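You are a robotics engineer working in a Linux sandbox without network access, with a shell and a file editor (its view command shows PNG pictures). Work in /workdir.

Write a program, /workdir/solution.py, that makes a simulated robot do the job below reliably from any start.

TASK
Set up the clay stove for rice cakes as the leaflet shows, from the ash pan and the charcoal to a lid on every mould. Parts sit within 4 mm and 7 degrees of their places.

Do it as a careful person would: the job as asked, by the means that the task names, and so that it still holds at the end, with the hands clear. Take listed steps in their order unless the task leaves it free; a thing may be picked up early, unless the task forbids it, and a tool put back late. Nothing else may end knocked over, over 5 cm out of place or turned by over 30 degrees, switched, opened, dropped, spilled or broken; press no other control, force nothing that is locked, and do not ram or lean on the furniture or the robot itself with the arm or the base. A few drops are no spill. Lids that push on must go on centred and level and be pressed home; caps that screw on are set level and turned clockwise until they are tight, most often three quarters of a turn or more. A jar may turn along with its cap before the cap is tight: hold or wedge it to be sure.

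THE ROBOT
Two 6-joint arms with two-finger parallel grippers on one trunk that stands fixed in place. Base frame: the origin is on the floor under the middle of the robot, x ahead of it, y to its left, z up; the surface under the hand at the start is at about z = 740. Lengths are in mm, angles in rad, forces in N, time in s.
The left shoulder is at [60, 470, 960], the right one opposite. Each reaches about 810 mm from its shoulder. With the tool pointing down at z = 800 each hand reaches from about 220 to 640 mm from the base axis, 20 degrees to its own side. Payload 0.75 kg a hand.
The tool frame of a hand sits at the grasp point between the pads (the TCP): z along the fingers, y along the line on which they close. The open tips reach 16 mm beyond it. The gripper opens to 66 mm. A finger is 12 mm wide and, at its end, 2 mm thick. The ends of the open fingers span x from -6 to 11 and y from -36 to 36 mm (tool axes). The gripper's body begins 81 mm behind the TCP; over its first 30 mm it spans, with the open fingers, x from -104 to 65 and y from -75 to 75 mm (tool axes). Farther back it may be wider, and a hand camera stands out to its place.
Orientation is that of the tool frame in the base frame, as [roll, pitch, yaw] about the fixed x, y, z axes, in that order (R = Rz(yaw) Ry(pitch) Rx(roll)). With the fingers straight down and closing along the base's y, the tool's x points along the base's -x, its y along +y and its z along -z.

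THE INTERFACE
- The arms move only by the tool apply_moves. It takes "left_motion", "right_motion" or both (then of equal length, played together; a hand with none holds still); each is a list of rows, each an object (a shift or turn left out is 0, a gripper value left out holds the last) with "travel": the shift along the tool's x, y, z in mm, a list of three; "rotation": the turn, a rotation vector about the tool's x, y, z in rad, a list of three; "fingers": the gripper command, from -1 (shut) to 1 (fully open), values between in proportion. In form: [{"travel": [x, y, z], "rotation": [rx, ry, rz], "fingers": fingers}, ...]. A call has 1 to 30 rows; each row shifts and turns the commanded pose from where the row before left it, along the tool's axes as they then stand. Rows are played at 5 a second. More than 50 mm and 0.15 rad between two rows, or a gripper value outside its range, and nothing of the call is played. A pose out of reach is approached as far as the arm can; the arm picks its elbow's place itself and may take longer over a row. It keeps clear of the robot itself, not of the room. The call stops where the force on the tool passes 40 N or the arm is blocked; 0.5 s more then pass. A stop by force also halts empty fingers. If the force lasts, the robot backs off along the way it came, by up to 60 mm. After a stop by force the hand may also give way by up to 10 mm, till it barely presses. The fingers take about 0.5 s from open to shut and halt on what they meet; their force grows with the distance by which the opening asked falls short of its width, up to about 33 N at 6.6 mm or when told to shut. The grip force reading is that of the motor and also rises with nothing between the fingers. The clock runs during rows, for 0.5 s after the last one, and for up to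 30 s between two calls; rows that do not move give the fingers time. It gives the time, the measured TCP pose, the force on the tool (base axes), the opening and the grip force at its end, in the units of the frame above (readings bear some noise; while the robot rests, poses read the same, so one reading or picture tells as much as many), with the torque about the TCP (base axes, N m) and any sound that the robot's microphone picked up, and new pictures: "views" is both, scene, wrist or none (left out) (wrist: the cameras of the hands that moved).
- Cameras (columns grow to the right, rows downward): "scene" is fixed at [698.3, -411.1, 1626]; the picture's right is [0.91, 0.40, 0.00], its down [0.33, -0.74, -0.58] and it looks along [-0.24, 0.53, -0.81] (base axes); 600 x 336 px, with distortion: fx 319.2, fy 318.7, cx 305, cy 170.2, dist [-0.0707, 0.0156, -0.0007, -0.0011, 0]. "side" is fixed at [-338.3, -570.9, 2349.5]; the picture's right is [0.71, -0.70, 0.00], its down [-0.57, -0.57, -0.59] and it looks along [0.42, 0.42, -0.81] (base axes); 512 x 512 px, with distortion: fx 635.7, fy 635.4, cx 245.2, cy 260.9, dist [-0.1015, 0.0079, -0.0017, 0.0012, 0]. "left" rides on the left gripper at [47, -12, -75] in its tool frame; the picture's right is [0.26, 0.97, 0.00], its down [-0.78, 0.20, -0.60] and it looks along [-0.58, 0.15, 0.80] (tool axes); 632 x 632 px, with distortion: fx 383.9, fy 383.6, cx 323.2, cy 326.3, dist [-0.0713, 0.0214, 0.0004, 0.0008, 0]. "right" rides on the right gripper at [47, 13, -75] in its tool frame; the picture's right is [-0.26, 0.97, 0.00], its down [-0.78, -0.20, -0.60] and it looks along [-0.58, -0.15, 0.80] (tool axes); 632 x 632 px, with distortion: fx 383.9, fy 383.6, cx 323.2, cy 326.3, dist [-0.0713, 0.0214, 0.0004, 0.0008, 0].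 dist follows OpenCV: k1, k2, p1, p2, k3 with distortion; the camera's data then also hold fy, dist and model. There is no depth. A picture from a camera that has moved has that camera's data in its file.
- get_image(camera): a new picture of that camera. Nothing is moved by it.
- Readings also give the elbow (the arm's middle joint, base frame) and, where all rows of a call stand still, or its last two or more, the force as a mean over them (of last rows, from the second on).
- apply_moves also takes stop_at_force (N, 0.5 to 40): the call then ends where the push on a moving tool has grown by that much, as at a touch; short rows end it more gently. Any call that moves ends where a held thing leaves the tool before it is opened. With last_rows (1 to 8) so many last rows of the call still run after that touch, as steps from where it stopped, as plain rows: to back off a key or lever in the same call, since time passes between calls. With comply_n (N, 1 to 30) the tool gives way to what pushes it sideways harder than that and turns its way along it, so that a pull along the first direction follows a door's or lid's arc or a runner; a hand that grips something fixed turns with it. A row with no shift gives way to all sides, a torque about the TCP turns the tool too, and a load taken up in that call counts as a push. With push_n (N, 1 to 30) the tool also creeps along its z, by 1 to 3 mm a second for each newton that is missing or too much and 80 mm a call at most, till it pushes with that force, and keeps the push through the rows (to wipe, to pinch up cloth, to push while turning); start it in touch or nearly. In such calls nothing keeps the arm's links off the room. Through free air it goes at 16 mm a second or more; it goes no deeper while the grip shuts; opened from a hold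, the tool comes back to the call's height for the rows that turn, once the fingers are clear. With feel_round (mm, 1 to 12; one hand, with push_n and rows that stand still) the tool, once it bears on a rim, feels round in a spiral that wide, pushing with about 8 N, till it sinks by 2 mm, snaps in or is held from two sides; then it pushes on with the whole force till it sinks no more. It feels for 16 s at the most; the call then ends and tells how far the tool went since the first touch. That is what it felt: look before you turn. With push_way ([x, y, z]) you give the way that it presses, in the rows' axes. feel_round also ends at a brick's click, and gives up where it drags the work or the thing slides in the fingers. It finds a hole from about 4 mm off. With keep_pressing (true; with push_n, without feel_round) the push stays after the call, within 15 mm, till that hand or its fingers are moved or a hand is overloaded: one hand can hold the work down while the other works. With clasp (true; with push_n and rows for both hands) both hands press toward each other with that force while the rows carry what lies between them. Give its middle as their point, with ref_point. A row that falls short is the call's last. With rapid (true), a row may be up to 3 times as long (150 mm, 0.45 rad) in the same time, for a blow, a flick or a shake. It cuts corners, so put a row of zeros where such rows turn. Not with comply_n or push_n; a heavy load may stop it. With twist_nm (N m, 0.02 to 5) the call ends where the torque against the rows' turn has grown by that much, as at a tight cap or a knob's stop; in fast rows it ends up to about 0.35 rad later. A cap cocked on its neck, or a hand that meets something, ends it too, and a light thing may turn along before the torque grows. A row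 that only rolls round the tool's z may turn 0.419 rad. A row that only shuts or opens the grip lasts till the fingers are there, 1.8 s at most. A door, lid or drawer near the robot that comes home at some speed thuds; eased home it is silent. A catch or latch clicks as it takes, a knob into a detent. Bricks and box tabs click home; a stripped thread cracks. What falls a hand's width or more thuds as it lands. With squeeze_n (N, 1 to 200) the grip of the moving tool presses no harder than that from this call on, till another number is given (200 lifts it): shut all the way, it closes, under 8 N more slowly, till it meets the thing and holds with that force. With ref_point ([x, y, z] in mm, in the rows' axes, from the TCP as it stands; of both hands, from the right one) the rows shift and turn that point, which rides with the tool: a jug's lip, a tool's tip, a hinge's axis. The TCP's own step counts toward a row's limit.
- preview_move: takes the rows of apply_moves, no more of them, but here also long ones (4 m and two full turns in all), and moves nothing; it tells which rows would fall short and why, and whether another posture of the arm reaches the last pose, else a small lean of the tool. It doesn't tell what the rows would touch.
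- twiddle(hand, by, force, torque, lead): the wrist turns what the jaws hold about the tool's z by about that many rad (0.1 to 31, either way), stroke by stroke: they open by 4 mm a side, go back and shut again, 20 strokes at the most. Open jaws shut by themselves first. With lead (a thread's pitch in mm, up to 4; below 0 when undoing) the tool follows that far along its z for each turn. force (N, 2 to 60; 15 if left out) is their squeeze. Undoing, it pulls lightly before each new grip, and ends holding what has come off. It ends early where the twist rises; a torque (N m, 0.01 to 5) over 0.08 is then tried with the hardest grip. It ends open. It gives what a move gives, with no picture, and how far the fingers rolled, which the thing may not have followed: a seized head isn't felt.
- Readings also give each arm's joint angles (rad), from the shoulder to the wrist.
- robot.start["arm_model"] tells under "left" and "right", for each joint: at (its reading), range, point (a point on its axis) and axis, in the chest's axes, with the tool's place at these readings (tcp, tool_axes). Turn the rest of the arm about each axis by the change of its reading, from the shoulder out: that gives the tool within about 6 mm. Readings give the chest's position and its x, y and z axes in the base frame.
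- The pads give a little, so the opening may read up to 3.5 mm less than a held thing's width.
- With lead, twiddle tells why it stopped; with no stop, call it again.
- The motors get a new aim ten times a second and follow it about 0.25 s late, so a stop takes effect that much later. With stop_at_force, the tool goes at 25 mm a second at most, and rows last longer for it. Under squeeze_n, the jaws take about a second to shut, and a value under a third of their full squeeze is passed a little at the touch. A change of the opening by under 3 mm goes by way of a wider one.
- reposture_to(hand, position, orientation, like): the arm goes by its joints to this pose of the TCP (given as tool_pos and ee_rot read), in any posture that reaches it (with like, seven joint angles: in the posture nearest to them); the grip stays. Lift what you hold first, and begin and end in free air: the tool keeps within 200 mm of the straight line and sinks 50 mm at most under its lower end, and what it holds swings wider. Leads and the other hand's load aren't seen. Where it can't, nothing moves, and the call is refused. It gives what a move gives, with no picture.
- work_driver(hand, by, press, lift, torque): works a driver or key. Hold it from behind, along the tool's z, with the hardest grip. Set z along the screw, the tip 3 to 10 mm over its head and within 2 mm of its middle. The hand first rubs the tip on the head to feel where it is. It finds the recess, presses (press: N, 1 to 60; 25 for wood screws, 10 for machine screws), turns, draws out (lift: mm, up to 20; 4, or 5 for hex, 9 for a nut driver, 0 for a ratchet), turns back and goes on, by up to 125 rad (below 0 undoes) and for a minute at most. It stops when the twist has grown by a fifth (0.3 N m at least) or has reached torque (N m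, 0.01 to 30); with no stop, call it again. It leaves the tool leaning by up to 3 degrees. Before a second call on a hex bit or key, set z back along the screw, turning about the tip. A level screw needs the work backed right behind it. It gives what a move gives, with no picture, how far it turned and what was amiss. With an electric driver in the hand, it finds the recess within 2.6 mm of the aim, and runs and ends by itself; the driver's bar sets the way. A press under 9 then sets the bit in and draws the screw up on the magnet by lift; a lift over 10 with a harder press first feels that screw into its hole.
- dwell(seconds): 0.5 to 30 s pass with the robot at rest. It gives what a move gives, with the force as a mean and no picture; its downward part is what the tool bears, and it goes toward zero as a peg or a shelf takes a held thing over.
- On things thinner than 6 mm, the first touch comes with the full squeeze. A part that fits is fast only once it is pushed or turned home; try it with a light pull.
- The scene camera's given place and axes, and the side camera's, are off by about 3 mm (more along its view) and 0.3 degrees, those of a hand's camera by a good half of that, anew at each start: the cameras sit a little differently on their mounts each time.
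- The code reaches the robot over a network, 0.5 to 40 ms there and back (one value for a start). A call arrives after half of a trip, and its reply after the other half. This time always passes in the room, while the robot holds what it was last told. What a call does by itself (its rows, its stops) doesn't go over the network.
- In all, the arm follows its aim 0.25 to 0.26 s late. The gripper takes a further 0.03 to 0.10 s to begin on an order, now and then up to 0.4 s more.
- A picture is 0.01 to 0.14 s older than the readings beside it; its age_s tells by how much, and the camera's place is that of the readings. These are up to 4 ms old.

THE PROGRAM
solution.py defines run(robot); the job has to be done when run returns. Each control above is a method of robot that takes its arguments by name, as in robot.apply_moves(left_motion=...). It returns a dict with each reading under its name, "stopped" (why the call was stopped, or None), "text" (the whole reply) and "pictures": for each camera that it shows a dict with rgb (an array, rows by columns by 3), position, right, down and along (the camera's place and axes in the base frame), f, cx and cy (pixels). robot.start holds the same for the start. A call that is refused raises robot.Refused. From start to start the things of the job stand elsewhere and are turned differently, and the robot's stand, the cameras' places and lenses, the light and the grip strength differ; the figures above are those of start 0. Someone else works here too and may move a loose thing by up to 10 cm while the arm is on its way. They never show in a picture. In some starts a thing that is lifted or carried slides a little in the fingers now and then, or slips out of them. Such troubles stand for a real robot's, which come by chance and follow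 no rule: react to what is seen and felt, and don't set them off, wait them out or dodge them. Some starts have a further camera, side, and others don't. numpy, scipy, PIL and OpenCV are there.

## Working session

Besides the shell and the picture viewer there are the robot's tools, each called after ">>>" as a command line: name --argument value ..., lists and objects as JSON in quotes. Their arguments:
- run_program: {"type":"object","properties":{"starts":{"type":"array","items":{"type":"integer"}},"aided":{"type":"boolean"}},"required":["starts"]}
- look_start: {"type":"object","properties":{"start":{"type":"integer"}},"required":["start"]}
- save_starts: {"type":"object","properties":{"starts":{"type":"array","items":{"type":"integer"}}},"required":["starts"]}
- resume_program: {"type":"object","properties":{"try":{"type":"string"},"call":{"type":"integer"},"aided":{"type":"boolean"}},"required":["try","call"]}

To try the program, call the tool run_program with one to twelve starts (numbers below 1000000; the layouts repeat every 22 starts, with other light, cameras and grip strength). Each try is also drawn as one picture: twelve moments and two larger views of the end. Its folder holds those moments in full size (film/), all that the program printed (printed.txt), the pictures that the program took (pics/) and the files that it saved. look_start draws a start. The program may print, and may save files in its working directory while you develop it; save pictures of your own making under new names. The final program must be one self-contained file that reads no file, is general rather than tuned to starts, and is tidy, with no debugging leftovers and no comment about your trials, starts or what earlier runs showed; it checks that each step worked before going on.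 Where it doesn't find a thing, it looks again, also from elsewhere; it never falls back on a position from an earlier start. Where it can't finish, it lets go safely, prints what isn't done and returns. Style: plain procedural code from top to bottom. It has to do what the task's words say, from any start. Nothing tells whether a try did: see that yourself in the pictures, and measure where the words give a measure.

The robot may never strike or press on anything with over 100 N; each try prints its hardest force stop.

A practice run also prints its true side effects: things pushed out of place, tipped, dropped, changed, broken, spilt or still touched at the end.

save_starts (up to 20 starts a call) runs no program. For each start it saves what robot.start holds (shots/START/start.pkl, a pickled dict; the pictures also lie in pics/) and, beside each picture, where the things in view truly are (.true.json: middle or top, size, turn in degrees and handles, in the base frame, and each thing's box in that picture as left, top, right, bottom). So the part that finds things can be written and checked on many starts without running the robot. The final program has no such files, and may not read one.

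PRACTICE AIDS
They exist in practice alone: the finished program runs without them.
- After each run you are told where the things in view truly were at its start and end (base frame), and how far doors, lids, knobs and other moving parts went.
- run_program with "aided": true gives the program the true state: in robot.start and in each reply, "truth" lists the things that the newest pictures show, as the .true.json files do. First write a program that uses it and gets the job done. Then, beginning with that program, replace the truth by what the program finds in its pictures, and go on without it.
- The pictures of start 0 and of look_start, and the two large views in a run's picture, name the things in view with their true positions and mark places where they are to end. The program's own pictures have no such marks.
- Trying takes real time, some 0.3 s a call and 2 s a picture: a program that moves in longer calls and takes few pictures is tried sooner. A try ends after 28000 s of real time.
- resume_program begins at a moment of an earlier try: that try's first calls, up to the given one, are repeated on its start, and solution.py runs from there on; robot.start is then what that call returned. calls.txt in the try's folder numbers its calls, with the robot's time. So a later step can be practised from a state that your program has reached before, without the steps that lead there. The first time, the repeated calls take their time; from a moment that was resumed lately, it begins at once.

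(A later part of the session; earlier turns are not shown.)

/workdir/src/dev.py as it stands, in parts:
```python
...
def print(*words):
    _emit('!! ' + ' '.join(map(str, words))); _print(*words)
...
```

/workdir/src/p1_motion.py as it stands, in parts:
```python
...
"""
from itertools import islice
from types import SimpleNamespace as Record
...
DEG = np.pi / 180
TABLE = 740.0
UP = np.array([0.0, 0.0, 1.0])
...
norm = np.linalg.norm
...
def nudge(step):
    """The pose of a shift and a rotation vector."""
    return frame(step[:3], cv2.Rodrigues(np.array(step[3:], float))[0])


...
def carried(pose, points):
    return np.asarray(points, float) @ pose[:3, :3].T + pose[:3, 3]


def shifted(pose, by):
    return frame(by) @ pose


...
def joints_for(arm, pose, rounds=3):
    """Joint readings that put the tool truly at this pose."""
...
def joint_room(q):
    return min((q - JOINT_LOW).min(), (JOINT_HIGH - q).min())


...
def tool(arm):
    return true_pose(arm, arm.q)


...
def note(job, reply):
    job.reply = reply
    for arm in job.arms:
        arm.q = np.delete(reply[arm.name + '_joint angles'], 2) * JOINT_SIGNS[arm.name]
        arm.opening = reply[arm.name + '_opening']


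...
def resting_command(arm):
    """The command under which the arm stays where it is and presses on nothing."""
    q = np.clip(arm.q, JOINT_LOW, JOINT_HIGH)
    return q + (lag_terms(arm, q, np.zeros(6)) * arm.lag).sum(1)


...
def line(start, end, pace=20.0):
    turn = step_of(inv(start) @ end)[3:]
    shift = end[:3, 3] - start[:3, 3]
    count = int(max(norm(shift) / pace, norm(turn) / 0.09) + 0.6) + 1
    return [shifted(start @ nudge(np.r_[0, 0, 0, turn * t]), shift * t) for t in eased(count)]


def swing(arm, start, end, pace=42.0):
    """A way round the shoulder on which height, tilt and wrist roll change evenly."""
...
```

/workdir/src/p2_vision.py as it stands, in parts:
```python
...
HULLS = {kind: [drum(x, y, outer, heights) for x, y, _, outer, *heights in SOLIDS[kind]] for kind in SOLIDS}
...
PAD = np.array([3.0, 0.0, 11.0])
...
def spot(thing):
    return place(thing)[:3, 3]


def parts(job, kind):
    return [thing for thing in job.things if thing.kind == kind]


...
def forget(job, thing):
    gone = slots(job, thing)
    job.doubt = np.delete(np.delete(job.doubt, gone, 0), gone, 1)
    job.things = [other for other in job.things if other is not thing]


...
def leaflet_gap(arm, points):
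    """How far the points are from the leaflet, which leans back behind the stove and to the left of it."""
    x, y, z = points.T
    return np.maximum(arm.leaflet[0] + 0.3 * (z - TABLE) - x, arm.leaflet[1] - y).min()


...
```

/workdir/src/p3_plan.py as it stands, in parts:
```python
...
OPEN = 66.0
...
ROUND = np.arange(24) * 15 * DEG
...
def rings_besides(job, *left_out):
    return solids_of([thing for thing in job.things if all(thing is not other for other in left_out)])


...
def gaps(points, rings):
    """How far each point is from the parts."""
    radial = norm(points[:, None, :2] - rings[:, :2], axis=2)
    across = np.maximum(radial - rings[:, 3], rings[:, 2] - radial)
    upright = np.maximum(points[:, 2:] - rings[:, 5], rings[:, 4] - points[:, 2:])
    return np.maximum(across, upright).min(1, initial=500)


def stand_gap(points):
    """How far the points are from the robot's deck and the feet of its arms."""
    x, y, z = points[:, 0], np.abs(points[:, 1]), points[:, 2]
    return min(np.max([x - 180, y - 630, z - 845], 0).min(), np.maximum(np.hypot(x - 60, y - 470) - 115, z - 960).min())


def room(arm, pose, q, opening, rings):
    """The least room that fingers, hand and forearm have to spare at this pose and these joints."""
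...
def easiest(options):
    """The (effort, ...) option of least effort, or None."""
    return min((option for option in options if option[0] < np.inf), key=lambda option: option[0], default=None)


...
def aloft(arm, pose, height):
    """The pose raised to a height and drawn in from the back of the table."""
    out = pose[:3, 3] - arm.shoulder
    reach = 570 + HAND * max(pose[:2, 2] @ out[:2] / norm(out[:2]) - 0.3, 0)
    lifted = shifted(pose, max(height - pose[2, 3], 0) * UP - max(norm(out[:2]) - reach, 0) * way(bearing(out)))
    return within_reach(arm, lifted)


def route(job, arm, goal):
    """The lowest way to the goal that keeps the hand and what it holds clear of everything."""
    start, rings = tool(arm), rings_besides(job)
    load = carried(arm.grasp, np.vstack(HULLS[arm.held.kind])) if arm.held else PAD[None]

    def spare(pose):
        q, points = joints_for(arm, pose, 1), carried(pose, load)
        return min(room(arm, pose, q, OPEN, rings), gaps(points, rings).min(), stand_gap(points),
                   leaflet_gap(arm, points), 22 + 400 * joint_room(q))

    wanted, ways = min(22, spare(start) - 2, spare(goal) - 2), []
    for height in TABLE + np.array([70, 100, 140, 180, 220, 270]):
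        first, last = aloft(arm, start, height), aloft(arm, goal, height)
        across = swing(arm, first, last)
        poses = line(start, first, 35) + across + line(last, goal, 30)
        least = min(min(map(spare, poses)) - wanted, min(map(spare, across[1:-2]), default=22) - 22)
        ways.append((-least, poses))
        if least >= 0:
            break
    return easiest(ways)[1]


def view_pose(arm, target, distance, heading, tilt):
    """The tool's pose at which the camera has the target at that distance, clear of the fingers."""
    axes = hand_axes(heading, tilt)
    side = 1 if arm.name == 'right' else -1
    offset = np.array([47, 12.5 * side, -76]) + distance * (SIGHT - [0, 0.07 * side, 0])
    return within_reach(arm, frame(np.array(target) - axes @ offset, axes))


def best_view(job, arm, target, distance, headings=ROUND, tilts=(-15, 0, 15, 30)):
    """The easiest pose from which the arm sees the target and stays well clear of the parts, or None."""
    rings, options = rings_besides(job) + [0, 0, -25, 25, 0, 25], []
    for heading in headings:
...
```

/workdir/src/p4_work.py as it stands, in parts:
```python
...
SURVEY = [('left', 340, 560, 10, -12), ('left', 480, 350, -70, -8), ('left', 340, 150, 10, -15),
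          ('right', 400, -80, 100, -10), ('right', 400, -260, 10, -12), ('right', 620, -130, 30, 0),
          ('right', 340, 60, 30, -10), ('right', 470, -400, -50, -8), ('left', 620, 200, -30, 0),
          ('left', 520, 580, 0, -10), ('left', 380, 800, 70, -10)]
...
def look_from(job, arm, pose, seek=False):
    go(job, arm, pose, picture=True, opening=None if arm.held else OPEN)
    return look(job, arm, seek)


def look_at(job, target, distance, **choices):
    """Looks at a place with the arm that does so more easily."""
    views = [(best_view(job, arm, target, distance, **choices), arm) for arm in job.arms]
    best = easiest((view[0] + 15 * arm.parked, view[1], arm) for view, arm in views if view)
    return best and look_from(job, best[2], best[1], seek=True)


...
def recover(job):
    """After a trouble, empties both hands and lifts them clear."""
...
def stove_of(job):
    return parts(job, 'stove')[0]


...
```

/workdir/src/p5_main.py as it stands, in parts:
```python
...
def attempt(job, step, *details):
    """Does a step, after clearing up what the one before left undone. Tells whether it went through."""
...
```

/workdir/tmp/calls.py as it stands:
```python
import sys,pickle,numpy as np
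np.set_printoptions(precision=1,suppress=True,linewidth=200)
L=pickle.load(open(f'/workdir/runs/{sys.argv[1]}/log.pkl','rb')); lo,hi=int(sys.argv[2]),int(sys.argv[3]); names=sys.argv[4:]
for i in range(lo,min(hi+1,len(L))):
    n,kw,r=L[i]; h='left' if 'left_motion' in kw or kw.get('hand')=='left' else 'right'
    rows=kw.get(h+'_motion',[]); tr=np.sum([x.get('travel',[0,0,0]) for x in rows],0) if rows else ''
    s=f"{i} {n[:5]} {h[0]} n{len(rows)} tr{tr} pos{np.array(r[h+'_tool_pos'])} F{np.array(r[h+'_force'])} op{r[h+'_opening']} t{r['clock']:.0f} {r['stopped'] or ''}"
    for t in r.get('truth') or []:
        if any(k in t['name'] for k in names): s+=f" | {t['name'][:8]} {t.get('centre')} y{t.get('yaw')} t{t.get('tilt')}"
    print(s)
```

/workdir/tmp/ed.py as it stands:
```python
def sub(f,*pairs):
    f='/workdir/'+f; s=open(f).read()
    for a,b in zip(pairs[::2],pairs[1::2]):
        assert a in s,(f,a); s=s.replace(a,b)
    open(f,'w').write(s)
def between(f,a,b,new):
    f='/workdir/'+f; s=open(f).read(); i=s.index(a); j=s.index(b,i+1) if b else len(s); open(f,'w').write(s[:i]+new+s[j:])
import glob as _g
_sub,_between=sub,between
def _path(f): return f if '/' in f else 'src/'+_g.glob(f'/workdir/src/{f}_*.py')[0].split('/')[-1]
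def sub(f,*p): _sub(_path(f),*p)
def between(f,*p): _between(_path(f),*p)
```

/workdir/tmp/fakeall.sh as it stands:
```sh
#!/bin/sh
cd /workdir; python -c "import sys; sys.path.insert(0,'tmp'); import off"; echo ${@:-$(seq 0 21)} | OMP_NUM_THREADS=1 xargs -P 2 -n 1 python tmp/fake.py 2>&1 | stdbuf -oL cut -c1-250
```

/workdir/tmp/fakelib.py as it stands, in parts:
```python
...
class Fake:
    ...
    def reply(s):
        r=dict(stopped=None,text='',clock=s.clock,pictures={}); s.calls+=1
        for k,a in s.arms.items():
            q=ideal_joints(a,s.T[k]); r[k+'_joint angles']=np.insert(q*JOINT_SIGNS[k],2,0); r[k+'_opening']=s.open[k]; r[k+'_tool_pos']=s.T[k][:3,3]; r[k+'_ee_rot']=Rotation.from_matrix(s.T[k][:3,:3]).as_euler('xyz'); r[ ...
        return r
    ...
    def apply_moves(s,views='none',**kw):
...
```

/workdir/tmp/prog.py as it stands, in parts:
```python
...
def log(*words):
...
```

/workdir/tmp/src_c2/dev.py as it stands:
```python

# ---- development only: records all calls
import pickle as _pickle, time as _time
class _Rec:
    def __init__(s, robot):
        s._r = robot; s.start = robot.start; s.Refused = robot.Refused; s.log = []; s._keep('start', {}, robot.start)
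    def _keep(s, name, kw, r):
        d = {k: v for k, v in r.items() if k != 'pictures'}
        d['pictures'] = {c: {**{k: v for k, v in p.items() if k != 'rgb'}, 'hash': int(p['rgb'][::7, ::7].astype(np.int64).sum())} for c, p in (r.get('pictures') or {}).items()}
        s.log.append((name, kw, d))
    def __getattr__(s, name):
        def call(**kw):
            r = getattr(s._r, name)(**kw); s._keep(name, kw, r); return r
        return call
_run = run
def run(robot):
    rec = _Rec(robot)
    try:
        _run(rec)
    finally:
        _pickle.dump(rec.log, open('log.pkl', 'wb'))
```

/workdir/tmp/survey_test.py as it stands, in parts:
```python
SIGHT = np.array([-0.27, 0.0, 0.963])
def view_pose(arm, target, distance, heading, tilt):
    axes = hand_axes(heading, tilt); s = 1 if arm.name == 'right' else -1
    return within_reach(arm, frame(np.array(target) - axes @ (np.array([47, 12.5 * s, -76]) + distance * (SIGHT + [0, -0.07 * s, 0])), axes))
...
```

```bash
cd /workdir && python tmp/calls.py 018_start33 41 50 stove | cut -c1-230; python tmp/calls.py 018_start50 76 80 stove basket | cut -c1-250; cat tmp/ld.py | head -50
```

```text
41 apply l n11 tr[ -55.6 -119.9   93.3] pos[448.9  66.2 977.1] F[-5.1  6.5  0. ] op65.7 t97  | clay sto [444.0, 192.0, 800.0] y-153.0 t0
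42 apply l n4 tr[ 7.9  8.2 99.7] pos[465.1  74.2 884.6] F[ 1.5 -3.9  4. ] op35.9 t99  | clay sto [444.0, 192.0, 800.0] y-153.0 t0
43 apply l n1 tr[-4.8 -5.  -5.8] pos[467.3  72.  885.4] F[-12.1  13.   -1.1] op35.9 t100  | clay sto [444.0, 192.0, 800.0] y-153.0 t0
44 apply l n3 tr[ 5.1  3.1 18.9] pos[469.6  73.  871.6] F[ 3.1 -3.8  3.4] op35.9 t101  | clay sto [444.0, 192.0, 800.0] y-153.0 t0
45 apply l n1 tr[0 0 0] pos[469.8  72.9 871.3] F[ 1.3 -1.9  6.2] op12.6 t102  | clay sto [444.0, 192.0, 800.0] y-153.0 t0
46 apply l n6 tr[-16.9 -37.4  -0.4] pos[493.4  52.5 871. ] F[ 3.4 -4.7  5.3] op12.5 t104 stopped in row 6 (left hand): the force on the tool passed its limit at 40 N (the readings are from after the stop); the commanded pose is no
47 apply l n1 tr[ -6.   -2.6 -19.5] pos[493.3  52.5 871.1] F[ 3.4 -4.1 -6.6] op12.5 t104  | clay sto [456.0, 169.0, 800.0] y-147.0 t0
48 apply l n1 tr[0 0 0] pos[493.4  52.3 872.9] F[ 6.8 -7.1 -3.1] op40.4 t106  | clay sto [456.0, 169.0, 800.0] y-147.0 t0
49 apply l n4 tr[-14.7   4.4 -66. ] pos[489.8  54.3 939.7] F[ 1.9 -2.6 -4.4] op40.4 t107  | clay sto [456.0, 169.0, 800.0] y-147.0 t0
50 repos l n0 tr pos[489.6  54.5 943.3] F[ 0.8 -2.4  0.4] op40.4 t108  | clay sto [456.0, 169.0, 800.0] y-147.0 t0
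76 apply l n1 tr[0 0 0] pos[276.9 725.1 798.2] F[ 0.1 -1.2  5.6] op16.9 t165  | clay sto [455.0, 290.0, 800.0] y178.0 t0 | charcoal [274.0, 725.0, 768.0] y97.0 t0
77 apply l n5 tr[-10.8   1.2 -50.6] pos[276.  724.2 832.2] F[ -0.6  -1.7 -11.7] op16.9 t167  | clay sto [455.0, 290.0, 800.0] y178.0 t0 | charcoal [273.0, 724.0, 803.0] y97.0 t0
78 apply l n26 tr[ -77.2 -508.5  -35.2] pos[458.  290.1 880.2] F[ 3.5 -1.7  0.6] op16.9 t173  | clay sto [455.0, 290.0, 800.0] y178.0 t0 | charcoal [454.0, 290.0, 850.0] y36.0 t1
79 apply l n4 tr[ 0.2  0.5 24. ] pos[458.1 290.4 856.1] F[ 2.7 -0.9  0.4] op16.9 t174  | clay sto [455.0, 290.0, 800.0] y178.0 t0 | charcoal [455.0, 290.0, 826.0] y36.0 t0
80 apply r n1 tr[0 0 0] pos[ 305.7 -498.9 1041. ] F[0. 0. 0.] op66.0 t175  | clay sto [455.0, 290.0, 800.0] y178.0 t0 | charcoal [455.0, 290.0, 826.0] y36.0 t1
import pickle, glob, os, numpy as np, cv2
from PIL import Image
def load(run, pics=True):
    log = pickle.load(open(f'/workdir/runs/{run}/log.pkl', 'rb'))
    if pics:
        H = {}
        for f in glob.glob(f'/workdir/runs/{run}/pics/*.png'):
            if f.endswith(('left.png', 'right.png', 'scene.png', 'side.png')):
                a = np.array(Image.open(f).convert('RGB')); H[int(a[::7, ::7].astype(np.int64).sum())] = (a, f)
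        for _, _, r in log:
            for c, p in r['pictures'].items():
                if p['hash'] in H: p['rgb'], p['file'] = H[p['hash']]
    return log
def montage(ims, cols=3, size=520, out='/workdir/tmp/m.png'):
    ims = [cv2.resize(i, (size, int(size * i.shape[0] / i.shape[1])), interpolation=cv2.INTER_AREA if i.shape[1] > size else cv2.INTER_CUBIC) for i in ims]
    h = max(i.shape[0] for i in ims); ims = [np.pad(i, ((0, h - i.shape[0]), (0, 0), (0, 0))) for i in ims]
    while len(ims) % cols: ims.append(np.zeros_like(ims[0]))
    Image.fromarray(np.vstack([np.hstack(ims[i:i + cols]) for i in range(0, len(ims), cols)]).astype(np.uint8)).save(out)
def scatter(x, y, c=None, xr=None, yr=None, size=(280, 300), xt=None, title=''):
    w, h = size; im = np.full((h, w, 3), 255, np.uint8); x = np.asarray(x, float); y = np.asarray(y, float)
    xr = xr or (x.min(), x.max()); yr = yr or (y.min(), y.max()); fx = lambda v: int(30 + (v - xr[0]) / (xr[1] - xr[0] + 1e-9) * (w - 40)); fy = lambda v: int(h - 18 - (v - yr[0]) / (yr[1] - yr[0] + 1e-9) * (h - 30))
    for v, l in (xt or [(v, '%.3g' % v) for v in np.linspace(*xr, 5)]): cv2.line(im, (fx(v), 0), (fx(v), h - 16), (220,) * 3); cv2.putText(im, str(l), (fx(v) - 10, h - 4), 0, .35, (0, 0, 0))
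    for v in np.linspace(*yr, 5): cv2.line(im, (28, fy(v)), (w, fy(v)), (220,) * 3); cv2.putText(im, '%.2g' % v, (0, fy(v) + 3), 0, .35, (0, 0, 0))
    c = np.zeros(len(x)) if c is None else np.asarray(c, float); col = cv2.applyColorMap((255 * (c - c.min()) / (np.ptp(c) + 1e-9)).astype(np.uint8)[None], cv2.COLORMAP_JET)[0][:, ::-1]
    for a, b, k in zip(x, y, col): cv2.circle(im, (fx(a), fy(b)), 2, tuple(int(v) for v in k), -1)
    cv2.putText(im, title, (35, 10), 0, .4, (0, 0, 0)); return im
```

```bash
cd /workdir && python - <<'EOF'
import pickle,numpy as np
L=pickle.load(open('/workdir/runs/018_start47/log.pkl','rb'))
for t in L[181][2]['truth']:
    if t['tilt']>5 or 'plate' in t['name']: print(t)
print(L[181][2]['text'][:900])
print([ (k,v) for k,v in L[181][2].items() if k not in('truth','text','pictures')][:30])
EOF
cd tmp && cat > e80.py <<'EOF'
from ed import *
sub('p1','from itertools import islice','from itertools import islice, takewhile')
between('p3','def route(job, arm, goal):','def view_pose(','''def route(job, arm, goal):
    """The lowest way to the goal that keeps the hand and what it holds clear of everything.

    A held part goes just over the small parts as far as it can, so that it has less far to fall.
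    """
    start, rings, low = tool(arm), rings_besides(job), []
    load = carried(arm.grasp, np.vstack(HULLS[arm.held.kind])) if arm.held else PAD[None]

    def spare(pose):
        q, points = joints_for(arm, pose, 1), carried(pose, load)
        return min(room(arm, pose, q, OPEN, rings), gaps(points, rings).min(), stand_gap(points),
                   leaflet_gap(arm, points), 22 + 400 * joint_room(q))

    height = TABLE + 48 + start[2, 3] - carried(start, load)[:, 2].min()
    if arm.held and start[2, 3] < height < goal[2, 3]:
        first, last = aloft(arm, start, height), aloft(arm, shifted(goal, (height - goal[2, 3]) * UP), height)
        rise = line(start, first, 35)
        clear = list(takewhile(lambda pose: spare(pose) > 10 and spare(shifted(pose, 60 * UP)) > 22, rise + swing(arm, first, last, 12)))
        if len(clear) > len(rise) + 4:
            low, start = rise + swing(arm, first, clear[-1]), clear[-1]
    wanted, ways = min(22, spare(start) - 2, spare(goal) - 2), []
    for height in TABLE + (np.arange(70, 271, 12.5) if arm.held else np.array([70, 100, 140, 180, 220, 270])):
        first, last = aloft(arm, start, height), aloft(arm, goal, height)
        across = swing(arm, first, last)
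        poses = line(start, first, 35) + across + line(last, goal, 30)
        least = min(min(map(spare, poses)) - wanted, min(map(spare, across[1:-2]), default=22) - 22)
        ways.append((-least, poses))
        if least >= 0:
            break
    return low + easiest(ways)[1]


''')
EOF
python e80.py; cat fake.py | head -40; cat fakelib.py | sed -n 1,75p
```

```text
{'name': 'mould plate', 'centre': [481.0, 374.0, 857.0], 'size': [254.0, 221.0, 11.0], 'yaw': 157.0, 'tilt': 0, 'foot_top_z': [852.0, 863.0]}
{'name': 'clay mould', 'centre': [139.0, -179.0, 68.0], 'size': [56.0, 56.0, 23.0], 'yaw': -85.0, 'tilt': 149, 'foot_top_z': [38.0, 98.0]}
clock: 334.7
left_tool_pos: [411.5, 125.2, 961.2]
left_ee_rot: [-3.14, -0.019, 2.067]
left_force: [-9.9, 8.3, -3.7]
left_wrist_torque: [-0.09, -0.25, -0.06]
left_opening: 0.0
left_grip_force: 20.6
left_joint angles: [0.778, 0.506, 0.0, 1.173, -0.005, 1.482, -0.297]
left_elbow: [202.0, 330.7, 1193.5]
right_tool_pos: [295.8, -507.5, 1040.0]
right_ee_rot: [-3.023, 0.0, -3.068]
right_force: [0.3, 0.0, -0.3]
right_wrist_torque: [0.0, 0.02, 0.01]
right_opening: 66.0
right_grip_force: 0.0
right_joint angles: [-0.059, -0.408, 0.0, 2.049, -0.119, 1.487, -0.126]
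right_elbow: [-2.7, -463.3, 1260.1]
left joints allow a turn about the tool's z of: [2.618, -3.316]
chest position: [0.1, 0.0, 960.0]
chest axes: [[1.0, 0.0, 0.0], [0.0, 1.0, 0.0], [0.0, 0.0, 1.0]]
heard: thud, thud
stopped in row 11 (left hand): the held thing left the tool; the commanded pose is now the measured one
[('stopped', 'stopped in row 11 (left hand): the held thing left the tool; the commanded pose is now the measured one'), ('clock', 334.7), ('left_tool_pos', [411.5, 125.2, 961.2]), ('left_ee_rot', [-3.14, -0.019, 2.067]), ('left_force', [-9.9, 8.3, -3.7]), ('left_wrist_torque', [-0.09, -0.25, -0.06]), ('left_opening', 0.0), ('left_grip_force', 20.6), ('left_joint angles', [0.778, 0.506, 0.0, 1.173, -0.005, 1.482, -0.297]), ('left_elbow', [202.0, 330.7, 1193.5]), ('right_tool_pos', [295.8, -507.5, 1040.0]), ('right_ee_rot', [-3.023, 0.0, -3.068]), ('right_force', [0.3, 0.0, -0.3]), ('right_wrist_torque', [0.0, 0.02, 0.01]), ('right_opening', 66.0), ('right_grip_force', 0.0), ('right_joint angles', [-0.059, -0.408, 0.0, 2.049, -0.119, 1.487, -0.126]), ('right_elbow', [-2.7, -463.3, 1260.1]), ("left joints allow a turn about the tool's z of", [2.618, -3.316]), ('chest position', [0.1, 0.0, 960.0]), ('chest axes', [[1.0, 0.0, 0.0], [0.0, 1.0, 0.0], [0.0, 0.0, 1.0]]), ('heard', 'thud, thud'), ('stopped in row 11 (left hand)', 'the held thing left the tool; the commanded pose is now the measured one')]
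import sys; sys.path.insert(0,'/workdir/tmp')
from fakelib import *
import fakelib, collections
SAID=[]
def say(*w):
    if 'set up' in str(w[0]): return
    SAID.append(' '.join(map(str,w))); fakelib.JOB=JOBS[-1]
    pickle.dump([(t.kind,place(t),t.seated) for t in JOBS[-1].things],open(f'/workdir/tmp/stuck{n}.pkl','wb')); raise SystemError(SAID[-1]+' '+str([np.round(spot(t)[:2]).tolist() for t in JOBS[-1].things if not t.seated and t.kind in SAID[-1]]))
G['print']=say; JOBS=[]; su=G['set_up']; G['set_up']=lambda job:(JOBS.append(job),su(job))
for n in [int(a) for a in sys.argv[1:] if a[0]!='-'] or range(22):
    LINES.clear(); SAID.clear(); R=fakelib.R=Fake(n); st=[w for w in R.W if w.kind=='stove'][0]; p0=st.pose.copy(); R.limits=[]
    try: run(R)
    except Trouble as e: SAID.append('END '+str(e))
    except SystemError as e: SAID[:]=[str(e)]
    except Exception: print(''.join(traceback.format_exc().splitlines(True)[-5:]))
    print(n,'t',int(R.clock),'cpu',int(time.process_time()-R.cpu),'moved',np.round((st.pose-p0)[:2,3]),'door',int(bearing(-st.pose[:3,1])/DEG),'in',sum(norm((w.pose-st.pose)[:2,3])<100 for w in R.W)-1,'drags',' '.join([l.split()[1][:-2] for l in LINES if l.startswith('drag')][:9]),'|',' '.join([l.split()[1]+l.split()[2][1:] for l in LINES if l.startswith('take')][:30]),dict(collections.Counter(SAID)) or '',R.limits[:1] or '',flush=True)
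    pickle.dump(R.trail,open(f'/workdir/tmp/trail{n}.pkl','wb'))
# kinematic dry run with true state instead of pictures
import sys; sys.path.insert(0,'/workdir/tmp')
from off import *
import off, traceback
G=off.__dict__
def truth_of(s):
    T={}
    for f in glob.glob(f'/workdir/shots/{s}/pics/*.true.json')+glob.glob(f'/workdir/shots/{s}/*.true.json'):
        d=json.load(open(f)); d=d if isinstance(d,list) else d.get('things',d)
        for t in d: T[(t['name'],tuple(t['centre']))]=t
    W=[Record(kind=KIND[t['name']],pose=frame([*t['centre'][:2],TABLE],rot_z(t['yaw']*DEG)),base=None,by=None) for t in T.values() if t['name'] in KIND]
    rng=np.random.default_rng(s)
    for k in ('mould','lid'):
        while sum(w.kind==k for w in W)<7:
            st=[w for w in W if w.kind=='stove'][0].pose[:3,3]; p=np.array([rng.uniform(250,450),st[1]-rng.uniform(100,500),TABLE])
            if all(norm(w.pose[:3,3]-p)>RADIUS[w.kind]+50 for w in W): W.append(Record(kind=k,pose=frame(p),base=None,by=None))
    return W
class Fake:
    class Refused(Exception): pass
    def __init__(s,n):
        s.start=pickle.load(open(f'/workdir/shots/{n}/start.pkl','rb')); s.W=truth_of(n); s.arms={k:new_arm(k) for k in('left','right')}; job=Record(arms=list(s.arms.values())); note(job,s.start)
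        s.T={k:read_pose(job,a) for k,a in s.arms.items()}; s.open={k:66. for k in s.T}; s.clock=0; s.calls=0; s.pics=0; s.trail=[]; s.cpu=time.process_time()
    def reply(s):
        r=dict(stopped=None,text='',clock=s.clock,pictures={}); s.calls+=1
        for k,a in s.arms.items():
            q=ideal_joints(a,s.T[k]); r[k+'_joint angles']=np.insert(q*JOINT_SIGNS[k],2,0); r[k+'_opening']=s.open[k]; r[k+'_tool_pos']=s.T[k][:3,3]; r[k+'_ee_rot']=Rotation.from_matrix(s.T[k][:3,:3]).as_euler('xyz'); r[k+'_force']=np.zeros(3)
        return r
    def reposture_to(s,hand,position,orientation,like): s.T[hand]=frame(position,Rotation.from_euler('xyz',orientation).as_matrix()); s.clock+=.8; return s.reply()
    def apply_moves(s,views='none',**kw):
        s.clock+=.5; s.pics+=views=='wrist'
        for k,a in s.arms.items():
            for w in kw.get(k+'_motion',[]):
                s.T[k]=s.T[k]@nudge(np.r_[w.get('travel',[0,0,0]),w.get('rotation',[0,0,0])]); s.clock+=.2; s.trail.append((k,s.T[k]))
                q=ideal_joints(a,s.T[k])
                if joint_room(q)<-.03: s.limits.append(f'LIMIT {k} {np.round(q,2)}')
                for t in s.W:
                    if t.by==k: t.pose=s.T[k]@t.grasp
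                if 'fingers' in w:
                    s.open[k]=33*(w['fingers']+1); s.clock+=.4*(len(w)==1); pad=carried(s.T[k],PAD)
                    for t in s.W:
                        if t.by==k:
                            t.by=None
                            if t.kind=='stove': t.pose=frame([*t.pose[:2,3],TABLE],upright(t.pose)[:3,:3])
                            home=[w for w in s.W if w.kind=='stove'][0].pose@PAN_HOME
                            if t.kind=='pan' and norm((home-t.pose)[:3,3])<8: t.pose=home
                        elif s.open[k]<1:
                            p=carried(inv(t.pose),pad)
                            if (abs(norm(p[:2])-120)<4 and abs(p[2]-118)<4) if t.kind=='stove' else min(norm(p-h[0]) for h in HANDLING[t.kind].holds)<5:
                                if t.kind in('mould','lid','basket'): t.pose=frame(t.pose[:3,3],rot_z(bearing(s.T[k][:3,1])-np.pi/2))
                                t.by=k; t.grasp=inv(s.T[k])@t.pose; s.open[k]=13 if t.kind=='stove' else min(HANDLING[t.kind].holds,key=lambda h:norm(p-h[0]))[2]
        return s.reply()
def fake_look(job,arm,seek=False):
    seek=True
    view=arm.view=Record(arm=arm); W=job.robot.W; C=inv(camera(arm))
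    for w in W:
        if w.by: continue
        p=carried(C,w.pose[:3,3]+[0,0,100*(w.kind=='stove')]); vis=p[2]>0 and norm(p)<560 and np.abs(p[:2]/p[2]).max()<.8+RADIUS[w.kind]/p[2]*.5
        if not vis: continue
        c=[t for t in parts(job,w.kind) if norm(spot(t)-w.pose[:3,3])<25]
        if not c and not seek: continue
        t=c[0] if c else remember(job,w.kind,w.pose,np.ones(6))
        t.pose=inv(place(t.base))@w.pose if t.base else w.pose.copy(); t.seen=view; t.sightings+=1; t.misses=0; t.found=Record(support=1,surprise=0,on_edge=np.ones(len(JAMBS),bool),edges=JAMBS)
    if arm.held: arm.held.seen=view; arm.held.found=Record(support=1); arm.grasp=[w for w in W if w.by==arm.name][0].grasp.copy()
    return view
real_view=take_view
G['look']=fake_look; G['match']=lambda view,edges,pose:0.9*(pose[:3,1]@(inv(camera(view.arm))@[w for w in R.W if w.kind=='stove'][0].pose)[:3,1]>0); G['in_sight']=lambda v,e,p:np.ones(len(e),bool)
G['LAG_GUESS'][:]=0; G['DRAG_LAG']=0; G['learn_lag']=lambda *a:None
quiet='-v' not in sys.argv
LINES=[]
if quiet: G['_emit']=LINES.append

def job_of(n):
    W=truth_of(n); job=fresh()
    for w in W: remember(job,w.kind,w.pose,np.ones(6),None,1)
    job.stove_home=spot(stove_of(job)).copy(); job.field=cv2.convexHull(np.float32([spot(t)[:2] for t in job.things])); return job
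```

```bash
cd /workdir && cat build.sh && cat >> src/dev.py <<'EOF'

# ---- development only: experiments chosen in tmp/exp_mode.py
if _os.path.exists('/workdir/tmp/exp_mode.py'):
    exec(open('/workdir/tmp/exp_mode.py').read())
EOF
cat > tmp/exp_drop.py <<'EOF'
# lets a carried part go at a chosen distance from the stove's axis
_drop = Record(job=None, at=None, rng=None)
_send = send
def send(job, arm, rows, views='none'):
    if _drop.at is not None and arm.held and len(rows) > 7:
        pose, axis = tool(arm), spot(stove_of(job))[:2]
        for k, row in enumerate(rows):
            pose = pose @ nudge(np.r_[row.get('travel', [0, 0, 0]), row.get('rotation', [0, 0, 0])])
            if norm((pose @ arm.grasp)[:2, 3] - axis) < _drop.at and k > 1:
                rows = [dict(r) for r in (rows + [{}] * 4)[:k + 4]]
                rows[k]['fingers'] = min(1, (arm.plan.width + 14) / 33 - 1)
                note(job, job.robot.apply_moves(**{arm.name + '_motion': rows[:30]}, views='none'))
                note(job, job.robot.apply_moves(**{arm.name + '_motion': [{'fingers': -1}]}, views='none'))
                arm.adrift, arm.command = True, resting_command(arm)
                print('INJECTED drop of', arm.held.kind, 'wanted', round(_drop.at), _odd(job))
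                _drop.at = None
                job.reply['stopped'] = 'the held thing left the tool'
                return False
    return _send(job, arm, rows, views)
def _odd(job):
    T = job.reply.get('truth') or []
    st = spot(stove_of(job))
    return [(t['name'].split()[-1], np.round(np.array(t['centre']) - st).astype(int).tolist(), int(t['tilt'])) for t in T
            if t['tilt'] > 1 or ('plate' in t['name'] and norm((np.array(t['centre']) - st)[:2]) > 4)]
EOF
cat > tmp/exp_mode.py <<'EOF'
exec(open('/workdir/tmp/exp_drop.py').read())
def set_up(job):
    rng = np.random.default_rng(int(abs(job.robot.start['left_tool_pos'][0] * 10 + job.robot.start['right_tool_pos'][1] * 1000)))
    _drop.at = rng.uniform(40, 290)
    job.kind = 'plate'
    for i in range(2):
        attempt(job, try_to_fill, job.seats[2], 0.5)
        if _drop.at is None: break
    recover(job)
    for thing in parts(job, 'plate'): forget(job, thing)
    st = spot(stove_of(job))
    T = [t for t in job.reply['truth'] if 'plate' in t['name']]
    c = np.array(T[0]['centre']) if T else st + [0, 120, 100]
    for d, h in ((330, ROUND), (400, ROUND[3::6]), (330, ROUND[::6]), (330, np.array([-60, -90, -120]) * DEG)):
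        look_at(job, c + 20 * UP, d, headings=h)
    for name, x, y, heading, tilt in [SURVEY[i] for i in (0, 1, 9)]:
        look_from(job, job.arms[0], view_pose(job.arms[0], [x, y, TABLE + 40], 400, heading * DEG, tilt * DEG))
def finish(job): pass
EOF
./build.sh; tmp/fakeall.sh 0 5 12 18
```

```text
#!/bin/sh
cd /workdir && cat src/p[0-9]*.py src/devlog.py src/dev.py > solution.py && python -c "import ast;ast.parse(open('solution.py').read())"
5 t 522 cpu 18 moved [ 4. 38.] door 130 in 17 drags -30 -20 0 | L0 L0 L28 L28 L0 L0 L0 L0 L0 L0 L8 L22 L32 R32 L0 R32 L0 L0 L0 L0 L0 L16 L32 L32  
0 t 559 cpu 19 moved [ 1. 24.] door 115 in 17 drags -35 -35 0 | L0 L0 L22 L22 L0 L0 L0 L0 L0 L0 L0 L16 L28 R8 L0 R36 L0 L0 L0 L0 L8 L32 R0 L0 R0 L0  
12 t 608 cpu 25 moved [-2. 42.] door -135 in 17 drags 22 20 0 | L0 L0 L0 L0 L28 L28 L0 L0 L0 L0 L0 L0 L16 L32 R22 L0 R16 L0 R28 L0 L0 L0 L0 L8 L32 L32 R0 L0  
18 t 689 cpu 33 moved [-0. 42.] door -179 in 17 drags 0 | L0 L28 L28 L0 L0 L8 L8 L0 R0 L0 R0 L0 R16 L8 R0 L16 R0 L22 R8 L8 L8 L0 L22 L32 R32 L22 R8 L22 R43 L8  
```

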